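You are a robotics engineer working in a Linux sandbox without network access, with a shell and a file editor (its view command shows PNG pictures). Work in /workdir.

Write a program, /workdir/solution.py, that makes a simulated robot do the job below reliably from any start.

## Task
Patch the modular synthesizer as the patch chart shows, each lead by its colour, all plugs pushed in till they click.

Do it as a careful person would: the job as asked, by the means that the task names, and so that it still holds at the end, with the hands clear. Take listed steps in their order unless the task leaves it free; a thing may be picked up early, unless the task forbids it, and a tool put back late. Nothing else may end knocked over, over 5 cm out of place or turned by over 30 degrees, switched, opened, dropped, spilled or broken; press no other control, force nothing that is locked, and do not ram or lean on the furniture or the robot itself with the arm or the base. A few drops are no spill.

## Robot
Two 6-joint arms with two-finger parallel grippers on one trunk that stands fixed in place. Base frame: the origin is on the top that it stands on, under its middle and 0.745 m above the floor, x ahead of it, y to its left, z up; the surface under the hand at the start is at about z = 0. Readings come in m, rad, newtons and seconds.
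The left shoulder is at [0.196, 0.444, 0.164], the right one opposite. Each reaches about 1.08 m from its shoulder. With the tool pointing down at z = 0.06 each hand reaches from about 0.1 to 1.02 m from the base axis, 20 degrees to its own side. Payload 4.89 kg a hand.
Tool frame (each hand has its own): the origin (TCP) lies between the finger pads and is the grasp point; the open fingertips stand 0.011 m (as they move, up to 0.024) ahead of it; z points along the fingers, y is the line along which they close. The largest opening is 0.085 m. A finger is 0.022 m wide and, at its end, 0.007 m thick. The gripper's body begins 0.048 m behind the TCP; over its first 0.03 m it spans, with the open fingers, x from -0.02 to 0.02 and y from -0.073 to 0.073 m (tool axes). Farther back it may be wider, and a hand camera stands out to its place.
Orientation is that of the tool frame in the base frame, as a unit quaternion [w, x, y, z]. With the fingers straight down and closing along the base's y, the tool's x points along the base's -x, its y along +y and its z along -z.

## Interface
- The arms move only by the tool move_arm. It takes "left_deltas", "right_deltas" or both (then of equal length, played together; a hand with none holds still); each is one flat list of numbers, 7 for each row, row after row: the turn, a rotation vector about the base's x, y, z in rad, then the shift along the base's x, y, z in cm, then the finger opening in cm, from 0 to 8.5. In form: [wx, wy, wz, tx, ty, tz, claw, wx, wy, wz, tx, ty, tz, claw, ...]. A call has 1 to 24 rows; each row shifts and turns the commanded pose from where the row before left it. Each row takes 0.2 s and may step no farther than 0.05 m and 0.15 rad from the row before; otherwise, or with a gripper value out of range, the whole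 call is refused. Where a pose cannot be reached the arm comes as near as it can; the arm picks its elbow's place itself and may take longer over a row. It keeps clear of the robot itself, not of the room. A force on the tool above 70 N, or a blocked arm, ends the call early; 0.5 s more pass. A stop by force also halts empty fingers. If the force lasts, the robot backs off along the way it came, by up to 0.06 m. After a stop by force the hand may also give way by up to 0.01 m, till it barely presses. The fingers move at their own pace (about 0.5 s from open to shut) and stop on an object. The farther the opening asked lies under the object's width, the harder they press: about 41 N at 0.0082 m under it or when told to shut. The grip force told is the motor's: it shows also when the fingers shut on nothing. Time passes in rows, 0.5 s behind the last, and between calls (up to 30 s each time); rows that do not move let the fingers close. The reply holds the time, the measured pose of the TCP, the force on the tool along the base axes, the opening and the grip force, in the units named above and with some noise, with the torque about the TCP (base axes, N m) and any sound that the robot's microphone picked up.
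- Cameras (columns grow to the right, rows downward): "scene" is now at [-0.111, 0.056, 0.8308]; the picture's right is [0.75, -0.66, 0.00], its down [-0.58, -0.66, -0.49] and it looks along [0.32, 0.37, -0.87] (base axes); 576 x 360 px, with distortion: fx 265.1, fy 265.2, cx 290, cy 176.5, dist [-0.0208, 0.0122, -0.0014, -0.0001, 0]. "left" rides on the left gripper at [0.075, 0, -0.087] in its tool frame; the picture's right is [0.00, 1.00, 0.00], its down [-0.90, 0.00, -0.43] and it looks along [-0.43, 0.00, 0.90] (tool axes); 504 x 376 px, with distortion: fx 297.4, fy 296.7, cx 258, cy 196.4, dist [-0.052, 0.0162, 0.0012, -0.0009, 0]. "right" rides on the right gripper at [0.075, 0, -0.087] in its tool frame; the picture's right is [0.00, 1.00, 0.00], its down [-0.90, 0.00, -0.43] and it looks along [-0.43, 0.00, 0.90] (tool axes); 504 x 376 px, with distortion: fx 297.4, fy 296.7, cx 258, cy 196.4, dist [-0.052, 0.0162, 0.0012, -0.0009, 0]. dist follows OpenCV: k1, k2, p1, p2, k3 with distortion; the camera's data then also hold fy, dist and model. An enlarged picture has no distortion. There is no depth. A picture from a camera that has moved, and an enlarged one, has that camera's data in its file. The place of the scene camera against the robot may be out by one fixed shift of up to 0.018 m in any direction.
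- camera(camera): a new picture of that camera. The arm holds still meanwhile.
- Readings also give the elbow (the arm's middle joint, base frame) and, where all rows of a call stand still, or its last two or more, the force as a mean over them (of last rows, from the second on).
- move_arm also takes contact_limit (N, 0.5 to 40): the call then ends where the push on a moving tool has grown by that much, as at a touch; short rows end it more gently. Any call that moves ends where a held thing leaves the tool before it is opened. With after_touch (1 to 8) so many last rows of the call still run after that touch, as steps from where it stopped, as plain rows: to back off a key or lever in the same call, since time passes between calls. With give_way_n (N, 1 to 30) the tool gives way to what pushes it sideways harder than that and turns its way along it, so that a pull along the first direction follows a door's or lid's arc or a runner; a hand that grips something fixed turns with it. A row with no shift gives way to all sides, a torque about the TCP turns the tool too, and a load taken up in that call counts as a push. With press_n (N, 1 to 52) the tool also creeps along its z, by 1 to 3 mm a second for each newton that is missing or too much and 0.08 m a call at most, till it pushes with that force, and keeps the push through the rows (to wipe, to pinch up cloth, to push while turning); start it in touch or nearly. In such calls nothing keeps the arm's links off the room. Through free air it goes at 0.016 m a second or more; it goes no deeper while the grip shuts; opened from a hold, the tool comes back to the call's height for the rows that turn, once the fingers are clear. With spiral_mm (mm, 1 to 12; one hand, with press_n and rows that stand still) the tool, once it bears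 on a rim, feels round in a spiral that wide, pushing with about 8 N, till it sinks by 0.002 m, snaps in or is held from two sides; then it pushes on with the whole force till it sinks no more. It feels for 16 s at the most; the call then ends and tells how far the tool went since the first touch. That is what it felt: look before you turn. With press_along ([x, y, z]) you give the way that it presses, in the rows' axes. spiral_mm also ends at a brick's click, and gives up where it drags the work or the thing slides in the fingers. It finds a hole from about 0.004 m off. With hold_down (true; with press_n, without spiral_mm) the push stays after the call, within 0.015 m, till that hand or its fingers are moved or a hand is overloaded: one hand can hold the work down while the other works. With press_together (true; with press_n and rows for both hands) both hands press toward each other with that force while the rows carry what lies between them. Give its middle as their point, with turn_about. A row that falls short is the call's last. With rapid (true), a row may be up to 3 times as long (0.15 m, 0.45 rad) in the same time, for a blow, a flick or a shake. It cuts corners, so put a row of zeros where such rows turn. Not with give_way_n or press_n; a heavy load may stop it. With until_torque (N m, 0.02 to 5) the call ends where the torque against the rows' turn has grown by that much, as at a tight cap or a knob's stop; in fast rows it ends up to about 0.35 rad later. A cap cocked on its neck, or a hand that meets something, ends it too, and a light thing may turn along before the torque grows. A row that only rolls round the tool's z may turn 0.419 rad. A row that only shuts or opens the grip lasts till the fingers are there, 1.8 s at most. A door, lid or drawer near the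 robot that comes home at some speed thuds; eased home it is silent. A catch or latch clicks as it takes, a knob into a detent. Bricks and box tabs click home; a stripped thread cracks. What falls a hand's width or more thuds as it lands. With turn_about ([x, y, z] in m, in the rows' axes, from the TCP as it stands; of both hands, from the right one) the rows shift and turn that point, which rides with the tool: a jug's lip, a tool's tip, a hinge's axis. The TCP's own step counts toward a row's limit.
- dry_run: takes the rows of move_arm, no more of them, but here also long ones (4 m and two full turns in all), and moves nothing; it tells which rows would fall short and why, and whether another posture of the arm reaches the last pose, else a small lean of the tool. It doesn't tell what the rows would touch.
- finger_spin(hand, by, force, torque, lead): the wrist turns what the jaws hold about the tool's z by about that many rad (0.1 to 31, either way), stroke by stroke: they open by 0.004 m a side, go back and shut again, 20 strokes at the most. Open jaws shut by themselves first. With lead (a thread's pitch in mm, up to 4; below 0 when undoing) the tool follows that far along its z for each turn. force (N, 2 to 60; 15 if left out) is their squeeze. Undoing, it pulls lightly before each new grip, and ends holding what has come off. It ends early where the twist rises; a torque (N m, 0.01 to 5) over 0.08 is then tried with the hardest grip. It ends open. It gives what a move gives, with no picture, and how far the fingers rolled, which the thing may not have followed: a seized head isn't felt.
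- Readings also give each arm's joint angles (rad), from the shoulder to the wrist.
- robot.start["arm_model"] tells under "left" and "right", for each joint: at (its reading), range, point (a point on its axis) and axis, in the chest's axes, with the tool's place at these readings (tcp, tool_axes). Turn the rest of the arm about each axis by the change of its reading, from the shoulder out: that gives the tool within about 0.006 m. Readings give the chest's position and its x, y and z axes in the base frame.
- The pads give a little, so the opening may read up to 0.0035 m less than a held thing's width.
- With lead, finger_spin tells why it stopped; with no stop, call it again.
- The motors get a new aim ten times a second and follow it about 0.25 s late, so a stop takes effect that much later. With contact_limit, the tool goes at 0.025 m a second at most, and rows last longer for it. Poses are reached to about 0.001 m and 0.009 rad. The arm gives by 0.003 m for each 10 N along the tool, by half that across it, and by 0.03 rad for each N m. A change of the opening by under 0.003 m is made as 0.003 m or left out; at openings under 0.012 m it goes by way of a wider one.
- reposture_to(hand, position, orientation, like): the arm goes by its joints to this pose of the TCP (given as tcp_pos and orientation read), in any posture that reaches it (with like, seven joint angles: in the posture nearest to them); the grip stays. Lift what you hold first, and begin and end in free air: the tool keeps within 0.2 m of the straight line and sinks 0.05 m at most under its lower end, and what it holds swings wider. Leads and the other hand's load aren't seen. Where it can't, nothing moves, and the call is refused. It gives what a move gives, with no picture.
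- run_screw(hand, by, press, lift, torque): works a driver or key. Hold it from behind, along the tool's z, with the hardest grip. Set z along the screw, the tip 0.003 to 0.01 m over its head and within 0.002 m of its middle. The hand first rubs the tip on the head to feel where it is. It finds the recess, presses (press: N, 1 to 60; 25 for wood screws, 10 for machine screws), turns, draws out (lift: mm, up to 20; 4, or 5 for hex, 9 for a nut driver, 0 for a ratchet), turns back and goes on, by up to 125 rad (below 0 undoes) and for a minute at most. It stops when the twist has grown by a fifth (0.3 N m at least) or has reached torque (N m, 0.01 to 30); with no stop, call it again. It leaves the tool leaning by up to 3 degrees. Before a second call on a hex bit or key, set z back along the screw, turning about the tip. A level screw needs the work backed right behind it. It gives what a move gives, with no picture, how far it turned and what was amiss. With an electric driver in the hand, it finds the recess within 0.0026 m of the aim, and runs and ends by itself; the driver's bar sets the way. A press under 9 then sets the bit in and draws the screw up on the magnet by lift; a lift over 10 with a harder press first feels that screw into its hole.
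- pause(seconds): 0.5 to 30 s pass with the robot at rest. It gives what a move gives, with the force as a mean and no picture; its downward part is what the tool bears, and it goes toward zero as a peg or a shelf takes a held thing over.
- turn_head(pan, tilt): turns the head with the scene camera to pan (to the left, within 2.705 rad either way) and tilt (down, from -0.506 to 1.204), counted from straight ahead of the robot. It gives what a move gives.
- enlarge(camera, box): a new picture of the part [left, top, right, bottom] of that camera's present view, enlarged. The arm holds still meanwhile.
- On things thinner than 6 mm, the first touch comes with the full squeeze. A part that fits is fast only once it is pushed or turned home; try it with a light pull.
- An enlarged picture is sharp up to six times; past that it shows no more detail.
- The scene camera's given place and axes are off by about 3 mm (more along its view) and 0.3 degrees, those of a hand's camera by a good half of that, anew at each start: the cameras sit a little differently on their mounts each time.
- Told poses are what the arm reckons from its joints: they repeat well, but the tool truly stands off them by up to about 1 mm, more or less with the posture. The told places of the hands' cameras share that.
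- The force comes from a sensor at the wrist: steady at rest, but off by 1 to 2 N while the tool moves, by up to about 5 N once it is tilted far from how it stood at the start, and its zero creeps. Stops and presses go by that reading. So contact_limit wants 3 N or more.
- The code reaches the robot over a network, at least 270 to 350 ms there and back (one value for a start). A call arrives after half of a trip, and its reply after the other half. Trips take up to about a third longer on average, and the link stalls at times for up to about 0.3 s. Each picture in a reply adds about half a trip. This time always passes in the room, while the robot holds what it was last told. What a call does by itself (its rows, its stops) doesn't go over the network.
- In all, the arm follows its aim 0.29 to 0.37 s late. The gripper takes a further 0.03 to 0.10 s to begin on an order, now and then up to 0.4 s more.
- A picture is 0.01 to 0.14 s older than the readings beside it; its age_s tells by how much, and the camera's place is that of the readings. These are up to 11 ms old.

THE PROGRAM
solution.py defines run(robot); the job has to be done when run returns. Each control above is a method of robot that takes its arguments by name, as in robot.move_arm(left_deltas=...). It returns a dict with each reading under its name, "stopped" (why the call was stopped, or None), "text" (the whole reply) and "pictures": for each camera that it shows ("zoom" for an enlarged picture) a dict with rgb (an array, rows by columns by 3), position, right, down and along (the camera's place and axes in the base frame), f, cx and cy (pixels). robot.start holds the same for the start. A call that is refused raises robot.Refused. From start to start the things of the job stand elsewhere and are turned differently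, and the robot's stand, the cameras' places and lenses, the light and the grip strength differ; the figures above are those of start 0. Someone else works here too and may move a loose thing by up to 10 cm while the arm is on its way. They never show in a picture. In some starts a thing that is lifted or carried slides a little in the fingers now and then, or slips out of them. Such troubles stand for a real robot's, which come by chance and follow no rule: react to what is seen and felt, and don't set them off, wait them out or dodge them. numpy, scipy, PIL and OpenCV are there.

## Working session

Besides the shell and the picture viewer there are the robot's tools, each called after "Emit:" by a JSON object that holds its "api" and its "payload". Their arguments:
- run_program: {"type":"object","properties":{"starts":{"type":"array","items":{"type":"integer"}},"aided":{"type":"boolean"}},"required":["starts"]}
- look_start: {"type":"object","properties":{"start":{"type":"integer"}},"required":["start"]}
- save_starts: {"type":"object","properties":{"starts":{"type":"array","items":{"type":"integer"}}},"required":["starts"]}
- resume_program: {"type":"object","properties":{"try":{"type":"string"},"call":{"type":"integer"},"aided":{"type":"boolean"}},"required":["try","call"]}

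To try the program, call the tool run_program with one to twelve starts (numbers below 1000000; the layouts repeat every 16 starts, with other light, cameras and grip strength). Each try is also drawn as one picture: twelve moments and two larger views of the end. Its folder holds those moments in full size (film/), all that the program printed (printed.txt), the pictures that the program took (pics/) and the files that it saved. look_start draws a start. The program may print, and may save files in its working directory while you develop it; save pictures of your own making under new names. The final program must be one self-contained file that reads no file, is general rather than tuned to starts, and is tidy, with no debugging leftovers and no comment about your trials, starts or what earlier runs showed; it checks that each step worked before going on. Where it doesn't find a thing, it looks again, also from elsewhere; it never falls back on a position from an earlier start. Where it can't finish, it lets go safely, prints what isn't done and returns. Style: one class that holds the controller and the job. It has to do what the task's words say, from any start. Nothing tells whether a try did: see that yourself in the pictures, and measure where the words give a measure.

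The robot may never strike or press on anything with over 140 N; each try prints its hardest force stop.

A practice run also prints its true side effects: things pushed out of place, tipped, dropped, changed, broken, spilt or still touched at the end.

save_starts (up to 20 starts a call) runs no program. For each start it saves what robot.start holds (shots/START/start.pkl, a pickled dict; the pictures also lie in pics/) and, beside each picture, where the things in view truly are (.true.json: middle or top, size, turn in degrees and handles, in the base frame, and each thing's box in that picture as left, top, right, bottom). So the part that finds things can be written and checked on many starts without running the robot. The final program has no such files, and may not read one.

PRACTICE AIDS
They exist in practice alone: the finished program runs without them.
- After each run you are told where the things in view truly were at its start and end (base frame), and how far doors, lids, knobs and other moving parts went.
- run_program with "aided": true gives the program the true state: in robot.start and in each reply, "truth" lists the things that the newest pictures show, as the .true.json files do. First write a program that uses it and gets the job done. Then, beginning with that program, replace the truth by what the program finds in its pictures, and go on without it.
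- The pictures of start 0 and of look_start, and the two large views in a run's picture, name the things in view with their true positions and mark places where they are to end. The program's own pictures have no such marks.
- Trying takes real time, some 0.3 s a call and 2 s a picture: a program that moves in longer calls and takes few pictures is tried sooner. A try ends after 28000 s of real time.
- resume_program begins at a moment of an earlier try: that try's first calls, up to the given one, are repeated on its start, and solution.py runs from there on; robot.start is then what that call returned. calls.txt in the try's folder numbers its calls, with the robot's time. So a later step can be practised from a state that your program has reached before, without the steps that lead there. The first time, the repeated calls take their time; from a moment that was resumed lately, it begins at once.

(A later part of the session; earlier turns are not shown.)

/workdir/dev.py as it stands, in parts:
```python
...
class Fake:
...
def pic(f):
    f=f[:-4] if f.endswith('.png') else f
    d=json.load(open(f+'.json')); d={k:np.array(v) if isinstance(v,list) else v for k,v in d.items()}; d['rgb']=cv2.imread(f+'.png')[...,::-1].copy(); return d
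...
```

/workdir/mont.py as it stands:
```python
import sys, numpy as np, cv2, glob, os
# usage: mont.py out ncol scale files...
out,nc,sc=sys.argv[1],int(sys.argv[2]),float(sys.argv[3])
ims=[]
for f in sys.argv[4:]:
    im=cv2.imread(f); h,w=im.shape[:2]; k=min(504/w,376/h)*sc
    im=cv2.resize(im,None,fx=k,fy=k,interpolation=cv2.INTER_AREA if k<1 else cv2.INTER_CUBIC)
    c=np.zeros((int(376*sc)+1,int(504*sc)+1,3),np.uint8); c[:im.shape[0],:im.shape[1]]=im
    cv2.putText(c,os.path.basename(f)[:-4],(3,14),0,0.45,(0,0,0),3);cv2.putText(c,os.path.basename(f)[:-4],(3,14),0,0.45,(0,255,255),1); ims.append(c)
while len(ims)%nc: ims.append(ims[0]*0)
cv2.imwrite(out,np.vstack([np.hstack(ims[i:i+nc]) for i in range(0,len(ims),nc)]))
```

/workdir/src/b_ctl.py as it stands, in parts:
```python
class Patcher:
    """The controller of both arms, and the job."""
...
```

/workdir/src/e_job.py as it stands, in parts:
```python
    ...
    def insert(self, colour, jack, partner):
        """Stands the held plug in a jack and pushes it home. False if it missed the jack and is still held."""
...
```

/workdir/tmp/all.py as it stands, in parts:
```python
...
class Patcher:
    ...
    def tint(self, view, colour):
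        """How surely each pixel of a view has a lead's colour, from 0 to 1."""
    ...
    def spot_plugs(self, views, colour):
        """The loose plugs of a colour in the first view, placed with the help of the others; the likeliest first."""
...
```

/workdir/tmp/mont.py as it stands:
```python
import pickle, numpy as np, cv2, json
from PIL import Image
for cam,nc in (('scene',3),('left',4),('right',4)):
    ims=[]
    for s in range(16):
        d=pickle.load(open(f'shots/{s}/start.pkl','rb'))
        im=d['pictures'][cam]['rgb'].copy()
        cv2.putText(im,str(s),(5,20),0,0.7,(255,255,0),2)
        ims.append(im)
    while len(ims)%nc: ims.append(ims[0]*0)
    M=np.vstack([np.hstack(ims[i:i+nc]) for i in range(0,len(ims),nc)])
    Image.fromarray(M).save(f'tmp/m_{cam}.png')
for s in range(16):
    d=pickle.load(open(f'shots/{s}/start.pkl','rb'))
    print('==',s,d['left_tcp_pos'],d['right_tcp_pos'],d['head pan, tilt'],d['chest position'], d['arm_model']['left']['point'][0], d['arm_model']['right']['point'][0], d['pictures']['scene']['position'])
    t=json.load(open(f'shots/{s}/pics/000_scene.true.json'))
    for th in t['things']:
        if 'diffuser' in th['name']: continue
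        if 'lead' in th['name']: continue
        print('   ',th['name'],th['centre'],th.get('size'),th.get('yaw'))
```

```bash
cd /workdir && cat src/e_job.py src/z_dev.py; cat mk.sh exp5.py exp7.py lg.sh pk.py
```

```text
    # ------------------------------------------------------------------ finding things

    def overviews(self, middle, sight):
        """Yields wide views of a place and of its surroundings."""
        for dx, dy in ((0, 0), (0, 0.12), (0, -0.12), (0.1, 0), (-0.08, 0), (0.08, 0.2), (0.08, -0.2)):
            with suppress(NoWay):
                self.aim(middle + [dx, dy, 0], 0.44, sight, turns=(0, -0.3, 0.3))
                yield self.look()

    def find_chart(self):
        """Finds the chart and, the first time, reads the leads from it."""
        self.chart = None
        for view in self.overviews(np.array([0.49, 0.46, 0.11]), 0.4 * X - UP):
            self.set_white(view)
            score, place = self.match_modules(view, on_chart=True)
            if score > 0.7 and not self.leads:
                self.leads = self.read_chart(self.look(placed(self.drawn(np.array([[-0.06, 0.01]])), place)[0], 0.42), place)
            self.note("chart", score, place, self.leads)
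            if score > 0.7 and self.leads:
                self.chart = place
                return
        raise Trouble("the patch chart cannot be read")

    def find_synth(self):
        """Finds the synthesizer from above, then measures its jacks, and the camera's mount, from close by."""
        for view in self.overviews(np.array([0.3, 0.45, PANEL_Z]), 0.15 * X - UP):
            score, place = self.match_modules(view, on_chart=False)
            self.note("synth", score, place)
            place = self.fit_panel([self.look(placed(PANEL_Z * UP, place), 0.38)], place)
            if score < 0.5 or place is None:
                continue
            self.synth, views = place, []
            for y, turns in ((0.08, [0]), (-0.08, [0]), (0.08, [-1.5, -1.2, -0.9]), (-0.08, [1.5, 1.2, 0.9])):
                target = placed(np.array([-0.025, y, PANEL_Z]), place)
                with suppress(NoWay):
                    self.aim(target, 0.28 + 0.06 * bool(self.seated), turns=turns)
                    views.append(self.look(target, 0.2))
            place = self.fit_panel(views, place, calibrate=True)
            if place is not None:
                self.synth = place
                return
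        raise Trouble("the synthesizer is not to be found")

    def survey(self):
        """Looks whether the chart and the synthesizer stand where they stood; finds them if not."""
        chart_stands, place = False, None
        if self.chart is not None and self.synth is not None:
            middle, legend = placed(PANEL_Z * UP, self.synth), placed(self.drawn(LEGEND), self.chart)
            with suppress(NoWay):
                self.aim(0.5 * (middle + legend.mean(0)), 0.5, 0.1 * X - UP, turns=(0, -0.3, 0.3))
                place = self.fit_panel([self.look(middle, 0.38)], self.synth)
                view = self.look(legend.mean(0), 0.2)
                dots = [sample(cv2.dilate(self.tint(view, colour), np.ones((21, 21))), self.project(view, dot[None]), 0)[0]
                        for (colour, _), dot in zip(self.leads, legend)]
                chart_stands = np.median(dots) > 0.5
                self.note("legend", np.array(dots))
        if not chart_stands:
            self.find_chart()
        if place is None:
            self.find_synth()
        else:
            self.synth = place

    def measure_plug(self, colour, front, axis):
        """Looks at a spotted plug from two sides; returns its front and axis, or None if it is no plug."""
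        middle, views = front - BARREL / 2 * axis, []
        across = unit(np.cross(UP, axis))
        across *= np.sign(dot(across, middle - self.pose("left")[0]) + 1e-9)
        along = np.cross(UP, across)
        for lean in (across, -across, along, -along):
            sight = 0.3 * lean - UP
            if len(views) < 2 and self.obstacle_distance(middle - np.outer(np.arange(0.02, 0.2, 0.01), sight)).min() > 0.004:
                with suppress(NoWay):
                    self.aim(middle, 0.23, sight)
                    views.append(self.look(middle, 0.15))
        if len(views) < 2:
            return None
        for _, front, axis in self.spot_plugs(views, colour):
            turns = 0.12 * frame(axis, UP).T * [[1], [1], [0.01]]
            score, front, axis = self.fit_plug(views, colour, front, axis, 0.003 * np.eye(3), turns)
            self.note("measured", score, front, axis, self.true_plug(colour, front, axis))
            in_jack = axis[2] < -0.6 and np.linalg.norm(placed(JACKS, self.synth) - front, axis=1).min() < PIN
            if score > 0.7 and self.obstacle_distance(front - BARREL / 2 * axis) > 0.002 and not in_jack:
                return front, axis
        return None

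    def loose_plugs(self, colour, end):
        """Yields the loose plugs of a colour as front and axis, looking first beyond this end of the synthesizer."""
        tried = []
        for x, y in ((0, 0.27), (-0.12, 0.29), (0, 0.08), (0.12, 0.29), (-0.1, 0.12), (0, -0.08), (0, -0.27), (0, 0.4)):
            place = placed(np.array([x, y * end, 0]), self.synth)
            if self.tether is not None and np.linalg.norm((place - self.tether)[:2]) > 0.3:
                continue
            try:
                self.aim(place, 0.4)
            except NoWay:
                continue
            spotted = [plug for plug in self.spot_plugs([self.look()], colour)
                       if plug[0] > 0.6 - 0.03 * self.setbacks and sum(np.linalg.norm(plug[1] - t) < 0.015 for t in tried) < 2]
            spotted.sort(key=lambda plug: np.linalg.norm(plug[1] - place) - plug[0])
            self.note("spotted", [(round(float(s), 2), f.round(3).tolist()) for s, f, _ in spotted])
            for _, front, axis in spotted[:3]:
                tried.append(front)
                if plug := self.measure_plug(colour, front, axis):
                    yield plug

    def standing_out(self, views, jack):
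        """How far the plug in a jack stands out: infinite if the jack is empty, None if the views do not tell."""
        colour, foot = self.seated[jack], placed(JACKS[jack], self.synth)
        edges = [self.front_edge(view, colour, foot, -UP) for view in views if unit(view["position"] - foot)[2] < 0.95]
        heights = [-slide for slide, clearness in edges if clearness > 0.7]
        self.note("inspected", jack, np.array(edges) * [1000, 1] if edges else None, self.true_plug(colour, foot, -UP))
        if heights and (min(heights) < PROUD or len(heights) > 1 or len(views) > 3):
            return min(heights)
        coloured = max(self.plug_score([view], colour, foot[None], -UP[None])[0] for view in views) > 0.4
        if not coloured and sum(bool(self.find_marks(view, self.synth, [jack], 0.001)) for view in views) > 1:
            return np.inf
        return None

    def inspect(self):
        """How far each seated plug stands out of its jack, as far as views from several sides tell."""
        heights = {}
        for end in (1, -1):
            target, views = placed(np.array([-0.015, end * MODULE, PANEL_Z + 0.015]), self.synth), []
            jacks = [jack for jack in self.seated if JACKS[jack, 1] * end > 0]
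            for lean in ([0, 0.7, 0], [-0.6, 0.2, 0], [-0.3, -0.7, 0], [0.4, 0.5, 0], [-0.5, 0.6, 0]):
                if all(jack in heights for jack in jacks):
                    break
                with suppress(NoWay):
                    self.aim(target, 0.33, turn(self.synth[2] * UP) @ lean - UP)
                    views.append(self.look(target, 0.2))
                place = self.fit_panel(views, self.synth) if len(views) > 1 else None
                if place is not None:
                    self.synth = place
                    heights.update({jack: height for jack in jacks if (height := self.standing_out(views, jack)) is not None})
        return heights

    # ------------------------------------------------------------------ fetching plugs

    def holds(self, hand, radius):
        return self.claw[hand] == 0 and abs(self.state[hand + "_finger_gap"] - 2 * radius) < 0.0017

    def pick(self, colour, front, axis):
        """Takes a loose plug by its barrel, as squarely and as nearly from above as there is room for."""
        angle, roll, overlap = grid(np.radians([90, 82, 74, 66, 58, 50, 98, 106]),
                                    np.radians([0, 5, -5, 10, -10, 15, -15, 20, -20, 30, -30, 45, -45, 90, -90, 135, -135, 180]),
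                                    (0.008, 0.006, 0.0046, 0.0035, 0.0025, 0.0015, 0.0005, -0.001))
        bite = overlap + 0.006 * np.abs(np.cos(angle))
        hold = hold_for(angle, 0.013, overlap)
        sides = turn(roll[:, None] * axis) @ frame(axis, UP)[:, 0]
        positions, rotations = gripping(front, axis, sides, hold)
        above = positions - 0.07 * rotations[..., 2]
        joints = self.inverse("left", np.array([positions, above]), np.array([rotations] * 2))
        wide, narrow = (self.leeway("left", joints, opening).min(0) > 0 for opening in (OPEN, NARROW))
        costs = (np.abs(angle - np.pi / 2) + np.arccos(-rotations[:, 2, 2].clip(-1, 1))
                 + 300 * np.maximum(0.006 - bite, 0) + 0.3 * ~wide)
        costs[~narrow | (bite < 0.0012)] = np.inf
        k = self.travel_to_best("left", above, rotations, self.varied(costs))
        hold = hold[0][k], hold[1][k]
        self.claw["left"] = OPEN if wide[k] else NARROW
        view = self.look(front - BARREL / 2 * axis, 0.1)
        score, seen, pointing = self.fit_plug([view], colour, front, axis, np.diag([0.002, 0.002, 0.0002]),
                                              np.diag([0.01, 0.01, 0.05]))
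        self.note("pick", np.degrees([angle[k], roll[k]]), overlap[k], wide[k], score, (seen - front) * 1000)
        if score < 0.6:
            raise Trouble(f"the {colour} plug is no longer where it was")
        position, rotation = gripping(np.r_[seen[:2], front[2]], pointing, sides[k], hold)
        self.reach("left", position - 0.012 * rotation[:, 2], rotation, step=0.02, contact_limit=8)
        self.line("left", position, rotation, step=0.003, contact_limit=8)
        if dot(position - self.pose("left")[0], rotation[:, 2]) > 0.003:
            raise Trouble(f"the fingers do not get round the {colour} plug")
        self.grip("left", 0)
        self.tell("gripped")
        if not self.holds("left", BARREL_RADIUS):
            raise Trouble(f"the fingers missed the {colour} plug")
        self.hold = hold
        if self.shift("left", 0.04 * UP, step=0.005, contact_limit=10)["stopped"]:
            self.line("left", position, step=0.01)
            self.hold = None
            raise Trouble(f"the {colour} plug does not come along")

    def vise_poses(self, near):
        """Poses of a plug at which the right hand can hold it while the left one swings round: the best first."""
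        x, y, z, azimuth, elevation = grid(np.arange(0.2, 0.47, 0.02), np.arange(0.02, 0.69, 0.03), np.arange(0.18, 0.31, 0.03),
                                           np.radians([-135, -120, -105, -90, -80, -70]), (0, 0.15, 0.35))
        fronts, axes = np.column_stack([x, y, z]), heading(azimuth, elevation)
        costs = np.linalg.norm(fronts - near, axis=1) + 0.03 * np.abs(azimuth + np.pi / 2) + 0.05 * np.abs(elevation - 0.15)
        if self.tether is not None:
            excess = np.linalg.norm(fronts - TAIL * axes - self.tether, axis=1) - SLACK
            costs += np.select([excess > 0.025, excess > 0], [np.inf, 1 + 20 * excess])
        halfway, last = hold_for(*HALFWAY_GRIP), hold_for(*PLUG_GRIP)
        checks = [(self.hold, 0), (last, 0), (halfway, 0), (self.hold, 0.06), (last, 0.06)]
        found = []
        for batch in np.array_split(np.argsort(costs)[:np.isfinite(costs).sum()], 100):
            for hold, back in checks:
                left = self.inverse("left", *gripping(fronts[batch], axes[batch], UP, hold))
                right = self.inverse("right", *self.vise_pose(fronts[batch], axes[batch], back))
                batch = batch[np.minimum(self.leeway("left", left, OPEN, right), self.leeway("right", right, OPEN, left)) > 0.008]
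            found += batch.tolist()
            if len(found) > 20:
                break
        return fronts[found], axes[found]

    @staticmethod
    def vise_pose(front, axis, back=0.0):
        """The right hand's pose that has a plug's pin between its fingertips, or this far before them."""
        return front + (FINGERTIP + 0.004 + back) * axis, frame(-axis, np.cross(UP, axis))

    def held_plug(self):
        """The front and the axis of the plug in the left hand."""
        position, rotation = self.pose("left")
        return position + rotation @ self.hold[0], rotation @ self.hold[1]

    def pass_to_right(self, colour, near):
        """Has the right hand take hold of the pin of the plug that the left one holds."""
        fronts, axes = self.vise_poses(near)
        k = self.travel_to_best("left", *gripping(fronts, axes, UP, self.hold), self.varied(0.01 * np.arange(len(fronts))))
        self.note("vise", fronts[k], axes[k])
        self.travel("right", *self.vise_pose(fronts[k], axes[k], 0.06))
        self.check_hold(colour)
        self.reach("right", *self.vise_pose(*self.held_plug(), 0.02), step=0.02)
        self.reach("right", *self.vise_pose(*self.held_plug()), step=0.005, contact_limit=6)
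        self.grip("right", 0)
        self.tell("vise", "right")
        if not self.holds("right", PIN_RADIUS):
            raise Trouble(f"the right hand missed the {colour} plug's pin")

    def take_from_right(self, colour):
        """Swings the left hand round the plug that the right one holds, and takes it with the grip for plugging in."""
        front, axis = self.held_plug()
        place = self.hold[0][0] / self.hold[1][0]
        grip = np.arctan2(*self.hold[1][::2]), place, FINGERTIP - (self.hold[0] - place * self.hold[1])[2]
        self.hold = None
        for _ in range(3):
            self.grip("left", OPEN)
            views = []
            for goal in (HALFWAY_GRIP, PLUG_GRIP):
                grips = np.linspace(grip, goal, int(abs(goal[0] - grip[0]) / 0.1) + 2)[1:]
                if self.follow("left", *gripping(front, axis, UP, hold_for(*grips.T)))["stopped"]:
                    raise Trouble("the left hand met something")
                views.append(self.look(front - 0.014 * axis, 0.08))
                grip = goal
            turns = frame(axis, UP).T * [[0.1], [0.02], [0.001]]
            score, seen, pointing = self.fit_plug(views, colour, front, axis, 0.002 * np.eye(3), turns)
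            self.note("in vise", score, (seen - front) @ frame(axis, UP) * 1000, np.degrees(np.cross(axis, pointing) @ frame(axis, UP)), self.true_plug(colour, seen, pointing))
            if not self.holds("right", PIN_RADIUS):
                break
            if score < 0.6:
                continue
            front, axis = seen, pointing
            self.line("left", *gripping(front, axis, UP, hold_for(*PLUG_GRIP)))
            self.grip("left", 0)
< truncated lines 253-282 >
...positions, rotations = gripping(placed(spot + height * UP, self.synth), -UP, sides, self.hold)
            with suppress(NoWay):
                self.travel_to_best("left", positions, rotations, np.arange(len(sides)))

    def press(self, force, **options):
        """Pushes the left hand down with this force; tells whether a click was heard."""
        position, rotation = self.pose("left")
        clicks = self.clicks
        reply = self.follow("left", [position] * 7, [rotation] * 7, press_n=force, press_along=[0, 0, -1], **options)
        self.tell(f"pressed {force} {options}")
        return self.clicks > clicks

    def press_home(self, forces):
        """Pushes ever harder till a click is heard, and tells whether it was. Then lets go of the plug."""
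        clicked = any(self.press(force) for force in forces)
        if self.state["left_contact_force"][2] < 20:
            self.press(25)
        self.press(4)       # fingers that open under a hard push lift the plug again
        self.hold = None
        self.back_off("left", 0.08)
        self.shift("left", 0.08 * UP)
        return clicked

    def insert(self, colour, jack, partner):
        """Stands the held plug in a jack and pushes it home. False if it missed the jack and is still held."""
        away = unit(JACKS[jack] - JACKS[partner]) @ turn(self.synth[2] * UP).T
        sides, costs = self.sides(jack, self.hold, (-0.3 if self.tether is None else 0.5) * away)
        if self.tether is None:
            self.lay_out(np.sign(JACKS[jack, 1]), sides[costs.argmin()])
        foot = placed(JACKS[jack], self.synth)
        side = sides[self.travel_to_best("left", *gripping(foot + 0.06 * UP, -UP, sides, self.hold), costs)]
        self.note("side", np.degrees(np.arctan2(side[1], side[0])))
        place = self.fit_panel([self.look(foot, 0.2)], self.synth)
        if place is None:
            place = self.fit_panel([self.look(foot, 0.3)], self.synth)
        if place is None:
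            raise Trouble("the synthesizer is no longer where it was")
        self.synth = place
        foot = placed(JACKS[jack], place)
        self.reach("left", *gripping(foot + (PIN + 0.012) * UP, -UP, side, self.hold), step=0.015)
        if self.check_hold(colour) < 0.005:
            self.reach("left", *gripping(foot + (PIN + 0.004) * UP, -UP, side, self.hold))
            self.note("hover", foot, self.true_plug(colour, foot + (PIN + 0.004) * UP, -UP))
            clicks = self.clicks
            self.shift("left", -0.012 * UP, step=0.001, contact_limit=7)
            self.tell("entered")
            for feel in (True, True, False):
                if self.held_plug()[0][2] < PANEL_Z + PIN - 0.003:
                    clicked = self.press_home([] if self.clicks > clicks else [20, 30, 40]) or self.clicks > clicks
                    self.seated[jack] = colour
                    if not clicked:
                        self.push_again(jack, [25, 35, 45, 52])
                    return True
                if feel:
                    self.press(12, spiral_mm=4)
        self.shift("left", 0.05 * UP, step=0.01)
        return False

    def push_again(self, jack, forces, height=0.004):
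        """Pushes on the back of a plug that stands this far out of its jack."""
        colour, hold = self.seated.pop(jack), hold_for(*SLEEVE_GRIP)
        sides, costs = self.sides(jack, hold, 0)
        self.seated[jack] = colour
        positions, rotations = gripping(placed(JACKS[jack] + height * UP, self.synth), -UP, sides, hold)
        k = self.travel_to_best("left", positions - 0.08 * rotations[..., 2], rotations, costs)
        self.reach("left", positions[k], step=0.02, contact_limit=10)
        if self.grip("left", 0) < 0.004:
            raise Trouble(f"the fingers missed the {colour} plug")
        self.tell("took seated")
        self.press_home(forces)
        self.pushed.add(jack)

    def plug_in(self, colour, jack, partner):
        """Fetches a loose plug of a lead and puts it in a jack; partner is the lead's other jack."""
        self.survey()
        self.tether = placed(JACKS[partner], self.synth) + TAIL * UP if partner in self.seated else None
        end = np.sign(JACKS[[jack, partner], 1].sum())
        for front, axis in self.loose_plugs(colour, end):
            with suppress(NoWay):
                self.pick(colour, front, axis)
                break
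        else:
            raise Trouble(f"no {colour} plug is found within reach")
        near = placed(np.array([0.02, 0.27 * end, 0.22]), self.synth) if self.tether is None else self.tether + 0.1 * UP
        for _ in range(3):
            self.pass_to_right(colour, near)
            self.take_from_right(colour)
            if self.insert(colour, jack, partner):
                return
            self.setbacks += 1
        raise Trouble(f"the {colour} plug does not find its jack")

    # ------------------------------------------------------------------ the job

    def put_down(self, hand):
        """Takes the plug in a hand down to the table or, failing that, as low as arm and cord allow."""
        position, rotation = self.pose(hand)
        x, y, z, tip = grid((-0.03, 0.03), (0.26, 0.21, 0.1, -0.1, -0.21, -0.26), (0.06, 0.09, 0.12, 0.16), (0, 0.5, 1))
        positions = placed(np.column_stack([x, y, z]), self.synth)
        rotations = turn(np.outer(tip, np.cross(UP, rotation[:, 2]))) @ rotation
        costs = 5 * z + np.linalg.norm(positions - position, axis=1)
        costs[self.leeway(hand, self.inverse(hand, positions, rotations)) < 0.005] = np.inf
        if self.tether is not None:
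            costs[np.linalg.norm(positions - self.tether, axis=1) > SLACK] = np.inf
        self.travel_to_best(hand, positions, rotations, costs)
        position, rotation = self.pose(hand)
        drops = position - np.outer(np.arange(0, 0.06, 0.005), UP)
        free = self.leeway(hand, self.inverse(hand, drops, np.array([rotation] * len(drops)))) > 0
        self.line(hand, drops[max(np.logical_and.accumulate(free).sum() - 1, 0)], step=0.01, contact_limit=5)

    def clear_hands(self):
        """Gets both hands empty and out of the way, laying down what they hold."""
        if self.hold is not None and self.holds("left", BARREL_RADIUS):
            order, loaded = ("right", "left"), "left"
        else:
            order, loaded, self.hold = HANDS, "right" if self.holds("right", PIN_RADIUS) else None, None
        for hand in order:
            if hand == loaded:
                with suppress(Trouble):
                    self.put_down(hand)
                self.hold = None
            if np.linalg.norm(self.pose(hand)[0] - REST[hand]) > 0.01:
                with suppress(Trouble):
                    self.back_off(hand)
            with suppress(Trouble):
                self.rest(hand)
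        with suppress(Trouble):
            self.rest(order[0])

    def attempt(self, step, *arguments):
        """Runs a step; if that fails, says why and clears the hands. Returns what the step gives, or None."""
        try:
            return step(*arguments)
        except Trouble as trouble:
            print(f"Setback: {trouble}.")
            self.note("TROUBLE", trouble)
            self.cap()
            self.setbacks += 1
            self.clear_hands()
            return None

    def patch(self, colour, jacks):
        """Plugs in both ends of a lead, the one nearer an end of the synthesizer first."""
        self.setbacks = 0
        while self.setbacks < 6:
            jack, partner = sorted(jacks, key=lambda j: (j in self.seated, -abs(JACKS[j, 1])))
            if jack in self.seated:
                return
            self.note("=====", colour, jack)
            self.save()
            self.attempt(self.plug_in, colour, jack, partner)

    def review(self):
        """Inspects the patch and pushes in what stands out. Tells whether all was in order."""
        self.survey()
        heights = self.inspect()
        faults = {jack: height for jack, height in heights.items() if height > PROUD * (1 + (jack in self.pushed))}
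        for jack, height in faults.items():
            if height > PIN:
                del self.seated[jack]
                self.pushed.discard(jack)
            else:
                self.push_again(jack, [25] if height < 0.0025 else [25, 35, 45, 52], height)
        return not faults and len(self.seated) == 2 * len(self.leads)

    def work(self):
        """Does the job, and prints what is left undone."""
        for hand in HANDS:
            self.claw[hand] = OPEN
            self.shift(hand, max(0.36 - self.pose(hand)[0][2], 0) * UP)
        self.attempt(self.rest, "right")
        done = False
        for _ in range(4):
            if not self.leads:
                self.attempt(self.survey)
            for colour, jacks in self.leads or []:
                self.patch(colour, jacks)
            self.save()
            done = bool(self.seated) and self.attempt(self.review)
            if done:
                break
        self.clear_hands()
        missing = [colour for colour, jacks in self.leads or [] if not all(jack in self.seated for jack in jacks)]
        if done:
            print("The synthesizer is patched.")
        elif not self.leads:
            print("Not done: the chart could not be read, so nothing is patched.")
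        elif missing:
            print(f"Not done: these leads are not plugged in at both ends: {', '.join(missing)}.")
        else:
            print("Not sure: every lead is plugged in, but not every plug was seen to be home.")

    def note(self, *a):
        print(f"[{self.state['time']:.0f}]", *[np.round(x, 4).round(2).tolist() if isinstance(x, np.ndarray) and x.ndim > 1 else np.round(x, 4) if isinstance(x, (np.ndarray, float)) else x for x in a], file=LOG, flush=True)

    def truth(self, name):
        return [t for t in self.state.get("truth", []) if t["name"] == name]

    def true_plug(self, colour, front, axis):
        T = self.truth(colour + " jack plug")
        if not T: return None
        e = [np.array(t["centre"]) - (front - 0.011 * axis) for t in T]; k = np.argmin(np.linalg.norm(e, axis=1))
        return "true-est", (e[k] * 1000).round(1).tolist(), "tilt", T[k]["tilt"], round(float(np.degrees(np.arccos(-axis[2]))))

    def true_hold(self, colour):
        T = self.truth(colour + " jack plug")
        if not T: return None
        p, R = self.pose("left"); m = self.hold[0] - 0.011 * self.hold[1]
        e = [(np.array(t["centre"]) - p) @ R - m for t in T]; k = np.argmin(np.linalg.norm(e, axis=1))
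        return "true-est(tool)", (e[k] * 1000).round(1).tolist(), "tilt", T[k]["tilt"], round(float(np.degrees(np.arccos(-(R @ self.hold[1])[2]))))

    def keep(self, view, colour):
        self.kept = getattr(self, "kept", 0) + 1
        pickle.dump((colour, {k: v for k, v in view.items() if k not in COLOURS}, self.pose("left"), self.hold, self.eye_error, self.white, self.true_hold(colour)), open(f"held{self.kept:02d}.pkl", "wb"))

    def save(self):
        n = self.robot.n
        self.note("call", n)
        pickle.dump({k: getattr(self, k) for k in ("synth", "chart", "eye_error", "white", "leads", "seated", "claw", "hold", "tether")}, open(f"state{n}.pkl", "wb"))

    def snap(self, cam, target=None, half=100):
        if target is None:
            return self.call("camera", camera=cam)
        p = self.robot.start["pictures"][cam] if cam == "scene" else None
        if p is None:
            pos, R = self.pose(cam); o = pos + R @ self.eye; A = R @ self.eye_axes; p = dict(self.robot.start["pictures"][cam], position=o, right=A[:, 0], down=A[:, 1], along=A[:, 2])
        u = self.project(p, np.array(target), np.zeros(6)); H, W = p["rgb"].shape[:2]
        h = np.array([half, half * H / W]); u = np.clip(u, h, [W, H] - h)
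        return self.call("enlarge", camera=cam, box=np.r_[u - h, u + h].tolist())

    def tell(self, tag, hand="left"):
        s = self.state
        self.note(tag, self.pose(hand)[0], "F", s[hand + "_contact_force"], "T", s[hand + "_ft_torque"], "gap", s[hand + "_finger_gap"], s[hand + "_gripper_force"], [l[:170] for l in s["text"].split("\n") if not l.startswith(("left", "right", "chest", "head", "time"))])

np.set_printoptions(precision=4, suppress=True, linewidth=200)
import pickle, sys
LOG = open('log.txt', 'w') if 'robot_link' in sys.argv[0] or __name__ == '<run_path>' else sys.stdout
def resumed(robot, n):
    full = pickle.load(open(f'/workdir/shots/{n % 16}/start.pkl', 'rb'))
    class Shim:
        Refused = robot.Refused
        start = full
        def __getattr__(s, k): return getattr(robot, k)
    c = Patcher(Shim()); c.state.update(robot.start)
    for h in HANDS: c.claw[h] = 0.0 if c.state[h + '_gripper_force'] > 10 else min(0.085, c.state[h + '_finger_gap'])
    return c

class Counted:
    def __init__(s, robot): s.r = robot; s.n = 0; s.start = robot.start; s.Refused = robot.Refused
    def __getattr__(s, k):
        def f(**a):
            s.n += 1
            r = getattr(s.r, k)(**a)
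            if k == "move_arm":
                extra = [l[:150] for l in r["text"].split("\n") if not l.startswith(("left", "right", "chest", "head", "time", "stops so far")) and "force on the tool changed" not in l]
                if extra and "press_n" not in a: print(f"   call {s.n} t={r['time']}", list(a), extra, file=LOG, flush=True)
            return r
        return f

class Capped(Exception): pass
def cap(self):
    self.troubles = getattr(self, "troubles", 0) + 1
    try: self.look(); self.call("camera", camera="scene")
    except Trouble: pass
    if self.troubles > CAP or self.state["time"] > 1500: raise Capped
CAP = 3
Patcher.cap = cap
#!/bin/bash
# build a development solution.py from the parts and an experiment
cd /workdir; cat src/[a-y]_*.py src/z_dev.py $1 > solution.py; python3 -m py_compile solution.py
def run(robot):
    c=Patcher(Counted(robot))
    try: c.work()
    except Capped: print('CAPPED',c.seated)
def run(robot):
    c=resumed(robot,6); c.__dict__.update(pickle.load(open('/workdir/runs/016_start6/state269.pkl','rb')))
    c.save=lambda:None; c.hold=None; c.claw['right']=OPEN; c.troubles=2
    c.seated[4]='blue'; c.back_off('left',0.08); c.shift('left',0.08*UP)
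    try: c.work()
    except Capped: print('CAPPED',c.seated)
#!/bin/bash
# compact log
sed 's/\["stopped in\(.\{50\}\).*/\1/; s/T \[[^]]*\]//; s/true-est//; s/(tool)//' runs/$1/log.txt | cut -c1-${2:-160}
import sys,glob,json,os
# usage: pk.py run t0 t1 -> pictures taken between those robot times
run,t0,t1=sys.argv[1],float(sys.argv[2]),float(sys.argv[3])
calls=[l.split() for l in open(f'runs/{run}/calls.txt')]
calls=[c for c in calls if len(c)>3 and c[3] in('enlarge','camera')]
fs=[f for f in sorted(glob.glob(f'runs/{run}/pics/*.png'),key=lambda f:int(os.path.basename(f).split('_')[0])) if not os.path.basename(f).startswith('000')]
calls=calls[-len(fs):]
out=[f for c,f in zip(calls,fs) if t0<=float(c[1])<=t1]
print(' '.join(out))
```

```bash
cd /workdir && sed -n 245,290p src/e_job.py; ls runs | tail -20; ./lg.sh 022_start17 | tail -60
```

```text
            self.note("in vise", score, (seen - front) @ frame(axis, UP) * 1000, np.degrees(np.cross(axis, pointing) @ frame(axis, UP)), self.true_plug(colour, seen, pointing))
            if not self.holds("right", PIN_RADIUS):
                break
            if score < 0.6:
                continue
            front, axis = seen, pointing
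            self.line("left", *gripping(front, axis, UP, hold_for(*PLUG_GRIP)))
            self.grip("left", 0)
            self.tell("regripped")
            if self.holds("left", BARREL_RADIUS):
                position, rotation = self.pose("left")
                self.hold = (front - position) @ rotation * [1, 0, 1], unit(axis @ rotation * [1, 0, 1])
                self.back_off("right")
                self.check_hold(colour)
                self.rest("right")
                return
        raise Trouble(f"the left hand did not get the {colour} plug back")

    # ------------------------------------------------------------------ plugging in

    def sides(self, jack, hold, preferred):
        """The sides of a jack for the left hand to stand on with this hold, and what speaks against each."""
        foot = placed(JACKS[jack], self.synth)
        sides = heading(np.radians(np.arange(-180, 180, 6)))
        positions, rotations = gripping(foot, -UP, sides, hold)
        room = np.min([self.leeway("left", self.inverse("left", positions + by, rotations), OPEN)
                       for by in (0, 0.06 * UP, -0.08 * rotations[..., 2])], 0)
        hand = positions[:, None] + self.gripper_spheres(OPEN)[:, :3] @ np.swapaxes(rotations, 1, 2)
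        crowding = np.maximum(0.02 - self.jack_distance(hand, TAIL + 0.02), 0).mean(1)
        costs = 300 * crowding - sides @ (unit((foot - self.shoulder["left"]) * [1, 1, 0]) + preferred)
        return sides, np.where(room > 0.002, self.varied(costs), np.inf)

    def lay_out(self, end, side):
        """Lets the other plug of the held lead down on the table, well beyond an end of the synthesizer."""
        spot = np.array([0.02, 0.3 * end, 0]) + self.random.normal(0, 0.01 * min(self.setbacks, 3), 3) * [1, 0.5, 0]
        sides = turn(np.outer([0, 0.3, -0.3, 0.6, -0.6, 1.2, -1.2], UP)) @ side
        for height in (0.26, 0.12):
            positions, rotations = gripping(placed(spot + height * UP, self.synth), -UP, sides, self.hold)
            with suppress(NoWay):
                self.travel_to_best("left", positions, rotations, np.arange(len(sides)))

    def press(self, force, **options):
        """Pushes the left hand down with this force; tells whether a click was heard."""
        position, rotation = self.pose("left")
        clicks = self.clicks
        reply = self.follow("left", [position] * 7, [rotation] * 7, press_n=force, press_along=[0, 0, -1], **options)
014_start4
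014_start6
015_start6
016_start1
016_start4
016_start6
016_start8
017_start6
018_start6
019_start1
020_start6
021_start6
022_start16
022_start17
022_start18
022_start19
022_start24
022_start26
022_start28
022_start31
[421] vise [0.38 0.53 0.24] [ 0.     -0.9888  0.1494]
[426] held 9.9 0.903 ('', [3.8, -0.2, 9.3], 'tilt', 99, 99)
[431] vise [0.3809 0.4917 0.2455] F [-3.7, -1.9, 0.9]  gap 0.0036 29.2 []
[438] in vise 0.9461 [ 0.9313  0.2237 -0.0903] [0.5285 0.737  0.    ] ('', [0.5, -1.3, -0.4], 'tilt', 99, 99)
[441] regripped [0.3801 0.555  0.2434] F [-0.6, -1.5, 2.7]  gap 0.012 33.6 []
[444] held 0.4 0.9534 ('', [-0.2, -0.6, 1.4], 'tilt', 99, 100)
[459] side 30.0
[459] panel [287.3806 407.3004 -16.6219] 8 8 0.0934
[461] held -3.4 0.4415 ('', [-0.1, 0.6, 1.1], 'tilt', 0, 0)
[463] hover [0.264 0.503 0.055] ('', [0.0, 0.0, -4.0], 'tilt', 0, 0)
[466] entered [0.2706 0.5064 0.0987] F [0.6, 0.2, 0.4]  gap 0.012 33.8  row 8 (left hand): the force on the tool changed 
[473] pressed 12 {'spiral_mm': 4} [0.2697 0.5049 0.0947] F [0.9, 0.3, 2.1]  gap 0.012 33.7 ['the left tool went since the first touch: [-0.0006, -0.002, -0.0027
[475] pressed 20 {} [0.2703 0.5052 0.0938] F [-1.1, -2.2, 19.0]  gap 0.012 33.4 []
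[477] pressed 30 {} [0.2709 0.5056 0.089 ] F [-2.4, -3.3, 27.6]  gap 0.012 33.7 ['heard: snap']
[480] pressed 4 {} [0.2706 0.5055 0.0891] F [1.3, 0.1, 4.4]  gap 0.012 33.9 []
[484] ===== yellow 6
[484] call 319
[492] panel [288.218  407.5239 -16.0746] 17 17 0.1254
[492] legend [1. 1. 1. 1.]
[496] spotted [(0.58, [0.245, 0.633, 0.006])]
[505] spotted []
[508] spotted [(0.95, [0.264, 0.669, 0.006])]
[519] spotted []
[522] spotted []
[525] spotted [(0.86, [0.264, 0.671, 0.006]), (0.65, [0.159, 0.557, 0.006])]
[538] TROUBLE no yellow plug is found within reach
[545] ===== yellow 6
[545] call 372
[547] panel [287.7837 407.0447 -16.5846] 17 17 0.1063
[547] legend [1. 1. 1. 1.]
[551] spotted [(0.73, [0.41, 0.931, 0.006]), (0.68, [0.444, 0.858, 0.006]), (0.57, [0.068, 0.932, 0.006])]
[576] spotted [(0.62, [0.168, 0.509, 0.006]), (0.6, [0.317, 0.851, 0.006]), (0.55, [0.216, 0.481, 0.006])]
[596] spotted [(0.99, [0.261, 0.656, 0.006])]
[605] spotted [(0.63, [0.477, 0.86, 0.006])]
[616] spotted [(0.54, [0.255, 0.645, 0.006])]
[626] spotted []
[626] TROUBLE no yellow plug is found within reach
[633] ===== yellow 6
[633] call 451
[635] panel [287.8957 407.7112 -16.8096] 17 17 0.1102
[635] legend [1. 1. 1. 1.]
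[639] spotted [(0.6, [0.237, 0.619, 0.006]), (0.57, [0.443, 0.857, 0.006]), (0.53, [0.395, 0.858, 0.006]), (0.54, [0.061, 0.933, 0.006])]
[662] spotted [(0.76, [0.008, 0.943, 0.006]), (0.56, [0.196, 0.52, 0.061]), (0.56, [0.215, 0.482, 0.006]), (0.54, [0.011, 0.885, 0.006])]
[686] spotted [(0.98, [0.26, 0.653, 0.006]), (0.53, [0.206, 0.528, 0.061])]
[704] spotted [(0.62, [0.266, 0.656, 0.006]), (0.51, [0.496, 0.862, 0.006]), (0.53, [0.149, 0.478, 0.006])]
[729] spotted [(0.94, [0.253, 0.645, 0.006]), (0.75, [0.508, 0.873, 0.006])]
[751] spotted []
[751] TROUBLE no yellow plug is found within reach
[758] ===== yellow 6
[758] call 554
[759] panel [287.9137 407.5417 -16.9264] 16 17 0.1078
[759] legend [1. 1. 1. 1.]
[764] spotted [(0.6, [0.228, 0.611, 0.006]), (0.59, [0.417, 0.849, 0.006]), (0.64, [0.43, 0.929, 0.006]), (0.57, [0.104, 0.855, 0.006]), (0.5, [0.246, 0.469, 0.
[789] spotted [(0.55, [0.249, 0.639, 0.006]), (0.59, [0.329, 0.876, 0.006]), (0.51, [0.197, 0.507, 0.061]), (0.55, [0.277, 0.47, 0.061])]
[813] spotted [(0.92, [0.254, 0.648, 0.006])]
[824] spotted []
[828] spotted [(0.56, [0.508, 0.874, 0.006])]
[836] measured 0.604 [0.4816 0.9074 0.1001] [-0.9892 -0.0361 -0.1421] None
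[842] spotted []
[842] TROUBLE no yellow plug is found within reach
```

```bash
cd /workdir && python3 mont.py tmp/m.png 4 0.9 $(python3 pk.py 022_start17 493 545) && python3 pk.py 022_start17 493 545; ls runs/022_start17
```

```text
runs/022_start17/pics/369_zoom.png runs/022_start17/pics/372_zoom.png runs/022_start17/pics/375_zoom.png runs/022_start17/pics/378_zoom.png runs/022_start17/pics/382_zoom.png runs/022_start17/pics/385_zoom.png runs/022_start17/pics/388_zoom.png runs/022_start17/pics/391_zoom.png runs/022_start17/pics/394_zoom.png runs/022_start17/pics/397_zoom.png runs/022_start17/pics/400_zoom.png runs/022_start17/pics/403_zoom.png runs/022_start17/pics/407_zoom.png runs/022_start17/pics/410_zoom.png runs/022_start17/pics/413_zoom.png runs/022_start17/pics/414_zoom.png runs/022_start17/pics/415_scene.png
calls.txt
film
film.png
held01.pkl
held02.pkl
held03.pkl
held04.pkl
held05.pkl
held06.pkl
held07.pkl
held08.pkl
held09.pkl
held10.pkl
held11.pkl
held12.pkl
log.txt
pics
printed.txt
solution.py
state178.pkl
state24.pkl
state319.pkl
state372.pkl
state451.pkl
state554.pkl
state87.pkl
```

View /workdir/tmp/m.png

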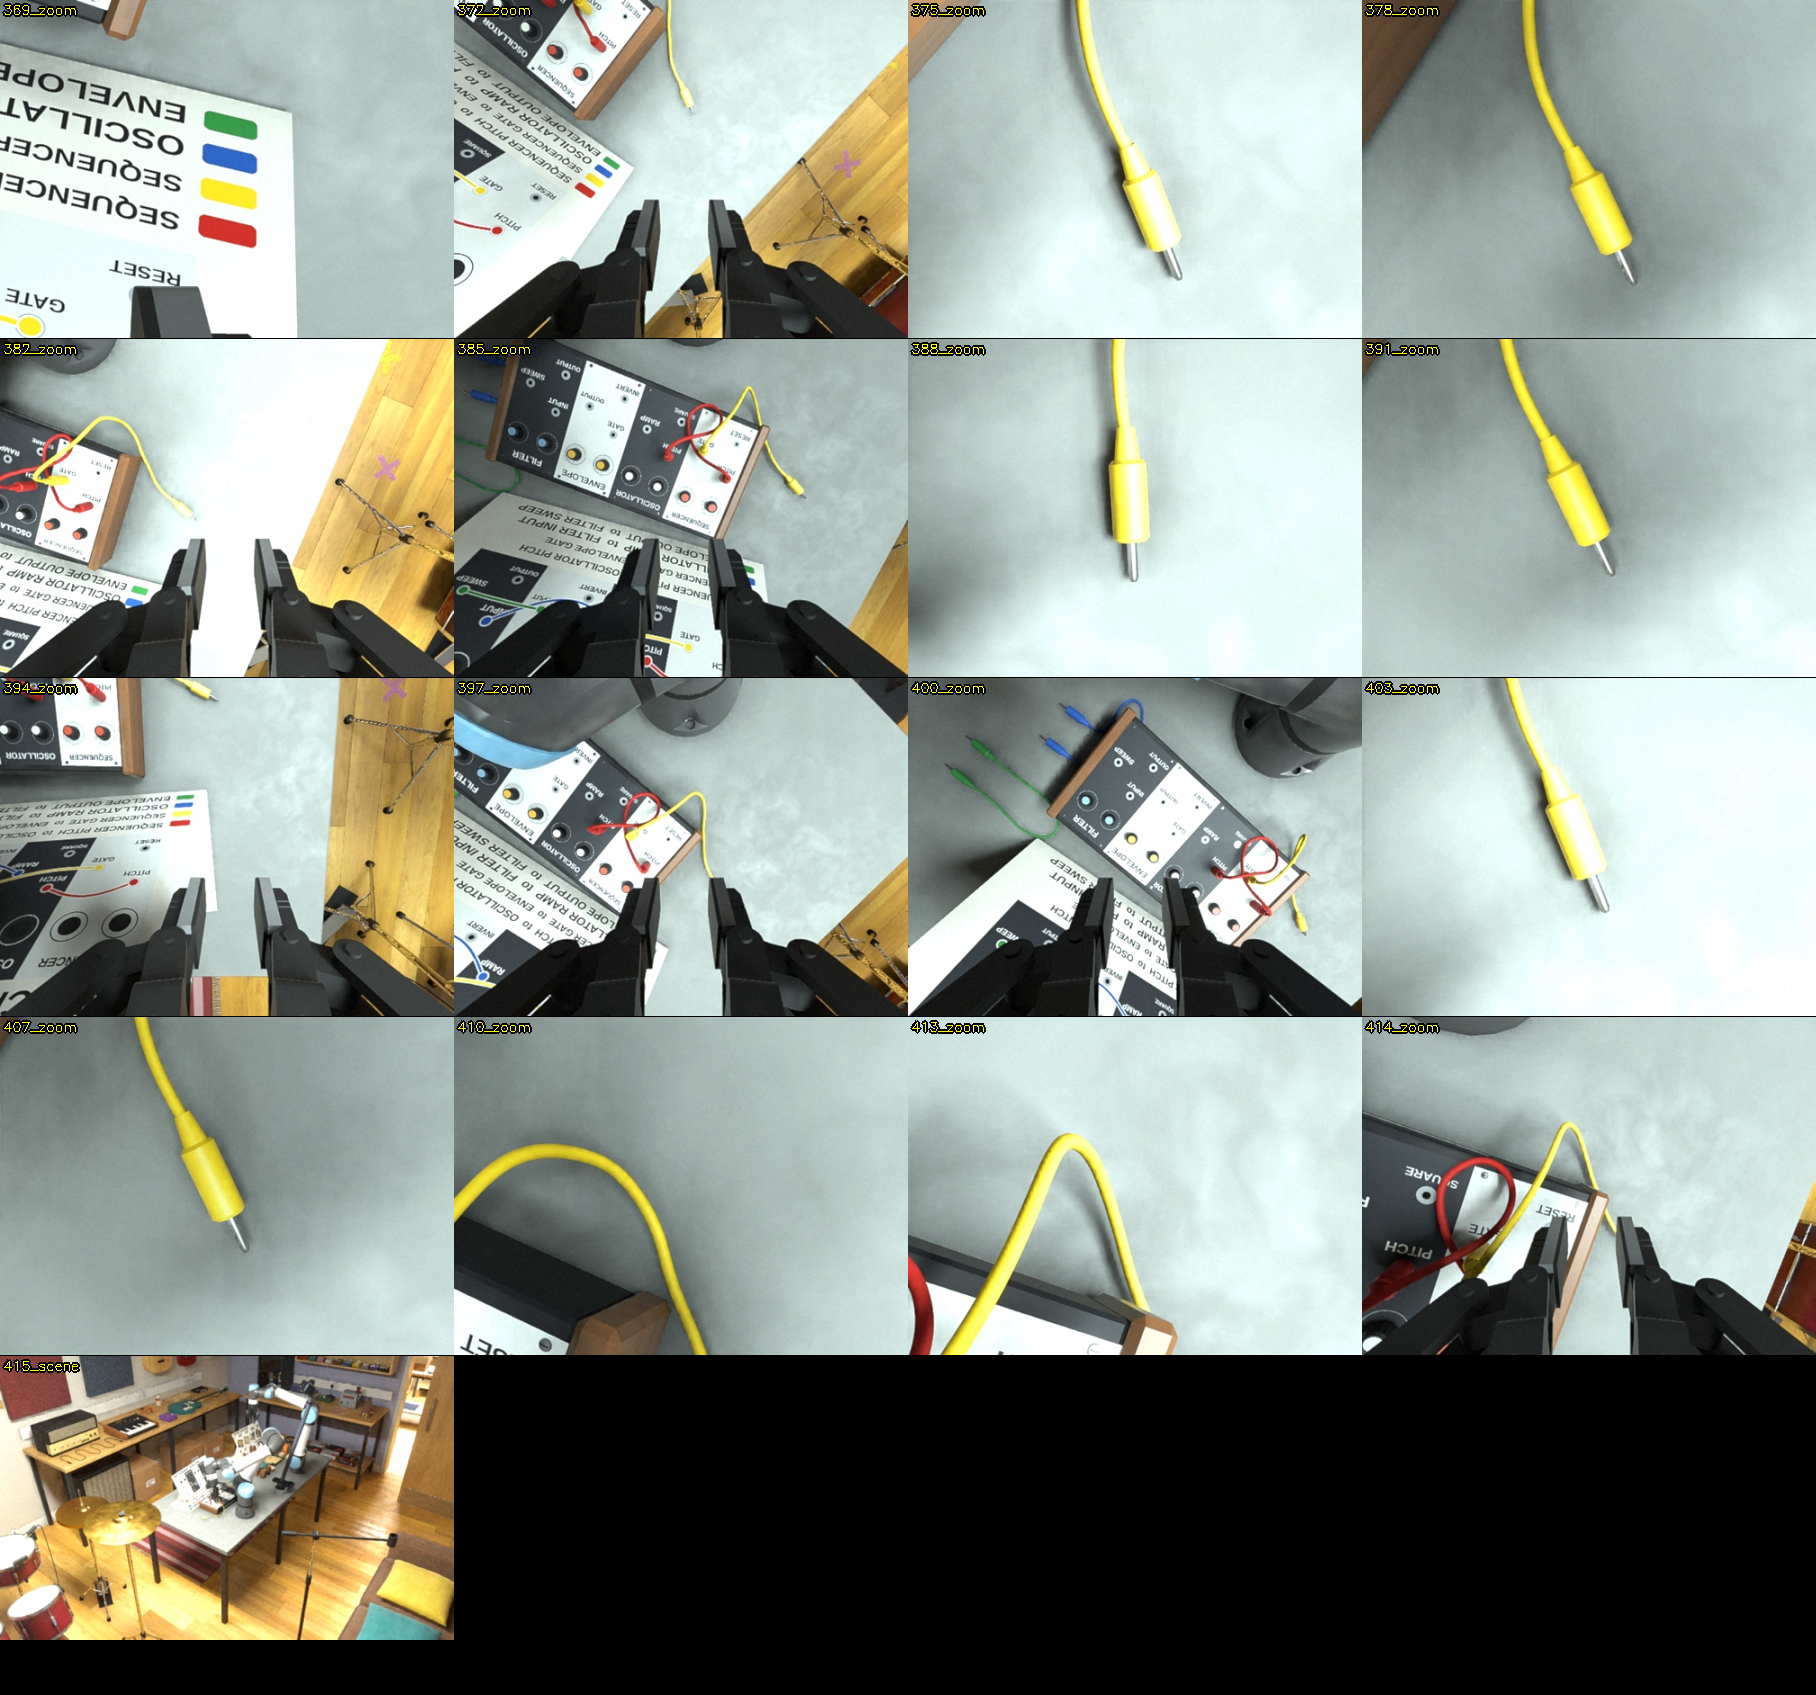

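```bash
cd /workdir && cat dev.py; cat > tmp/t1.py <<'E'
import sys; sys.path.insert(0,'/workdir')
from dev import *
import pickle
c=Patcher(Fake(1)); c.__dict__.update(pickle.load(open('runs/022_start17/state319.pkl','rb')))
print(c.white,c.eye_error,c.seated)
ims=[]
for a,b in((375,378),(388,391),(403,407)):
    V=[pic(f'runs/022_start17/pics/{k}_zoom.png') for k in (a,b)]
    print(c.spot_plugs(V,'yellow'),[c.spot_plugs([v],'yellow') for v in V])
    for v in V: ims.append(np.hstack([v['rgb'],np.repeat((c.tint(v,'yellow')*255).astype(np.uint8)[...,None],3,2)]))
cv2.imwrite('tmp/m.png',cv2.resize(np.vstack([np.hstack(ims[k:k+2]) for k in (0,2,4)]),None,fx=.8,fy=.8)[...,::-1])
E
python3 tmp/t1.py
```

```text
import pickle, json, glob, os, sys, numpy as np, cv2
src=''.join(open(f).read() for f in sorted(glob.glob('/workdir/src/*.py')))
exec(compile(src,'/workdir/tmp/all.py','exec')); open('/workdir/tmp/all.py','w').write(src)
class Fake:
    Refused=RuntimeError
    def __init__(s,n): s.start=pickle.load(open(f'/workdir/shots/{n%16}/start.pkl','rb'))
def pic(f):
    f=f[:-4] if f.endswith('.png') else f
    d=json.load(open(f+'.json')); d={k:np.array(v) if isinstance(v,list) else v for k,v in d.items()}; d['rgb']=cv2.imread(f+'.png')[...,::-1].copy(); return d
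def plot(curves,w=600,h=150,top=0.0065):
    im=np.full((h,w,3),255,np.uint8)
    for k in range(7): cv2.line(im,(0,int(h-k*0.001/top*h)),(w,int(h-k*0.001/top*h)),(220,220,220))
    for cur,col in zip(curves,((0,0,255),(255,0,0))):
        cv2.polylines(im,[np.column_stack([np.linspace(0,w,len(cur)),h-2-np.array(cur)/top*h]).astype(np.int32)],False,col)
    return im
[0.946  1.037  1.0149] [ 0.0009  0.0009  0.0024 -0.0013  0.0013 -0.0014] {0: 'red', 3: 'red', 1: 'yellow'}
[] [[], [(np.float64(1.0), array([0.2637, 0.6657, 0.006 ]), array([0.309 , 0.9511, 0.    ]))]]
[] [[], [(np.float64(1.0), array([0.2644, 0.667 , 0.006 ]), array([0.309 , 0.9511, 0.    ]))]]
[] [[], [(np.float64(0.9983487394120958), array([0.265 , 0.6682, 0.006 ]), array([0.309 , 0.9511, 0.    ]))]]
```

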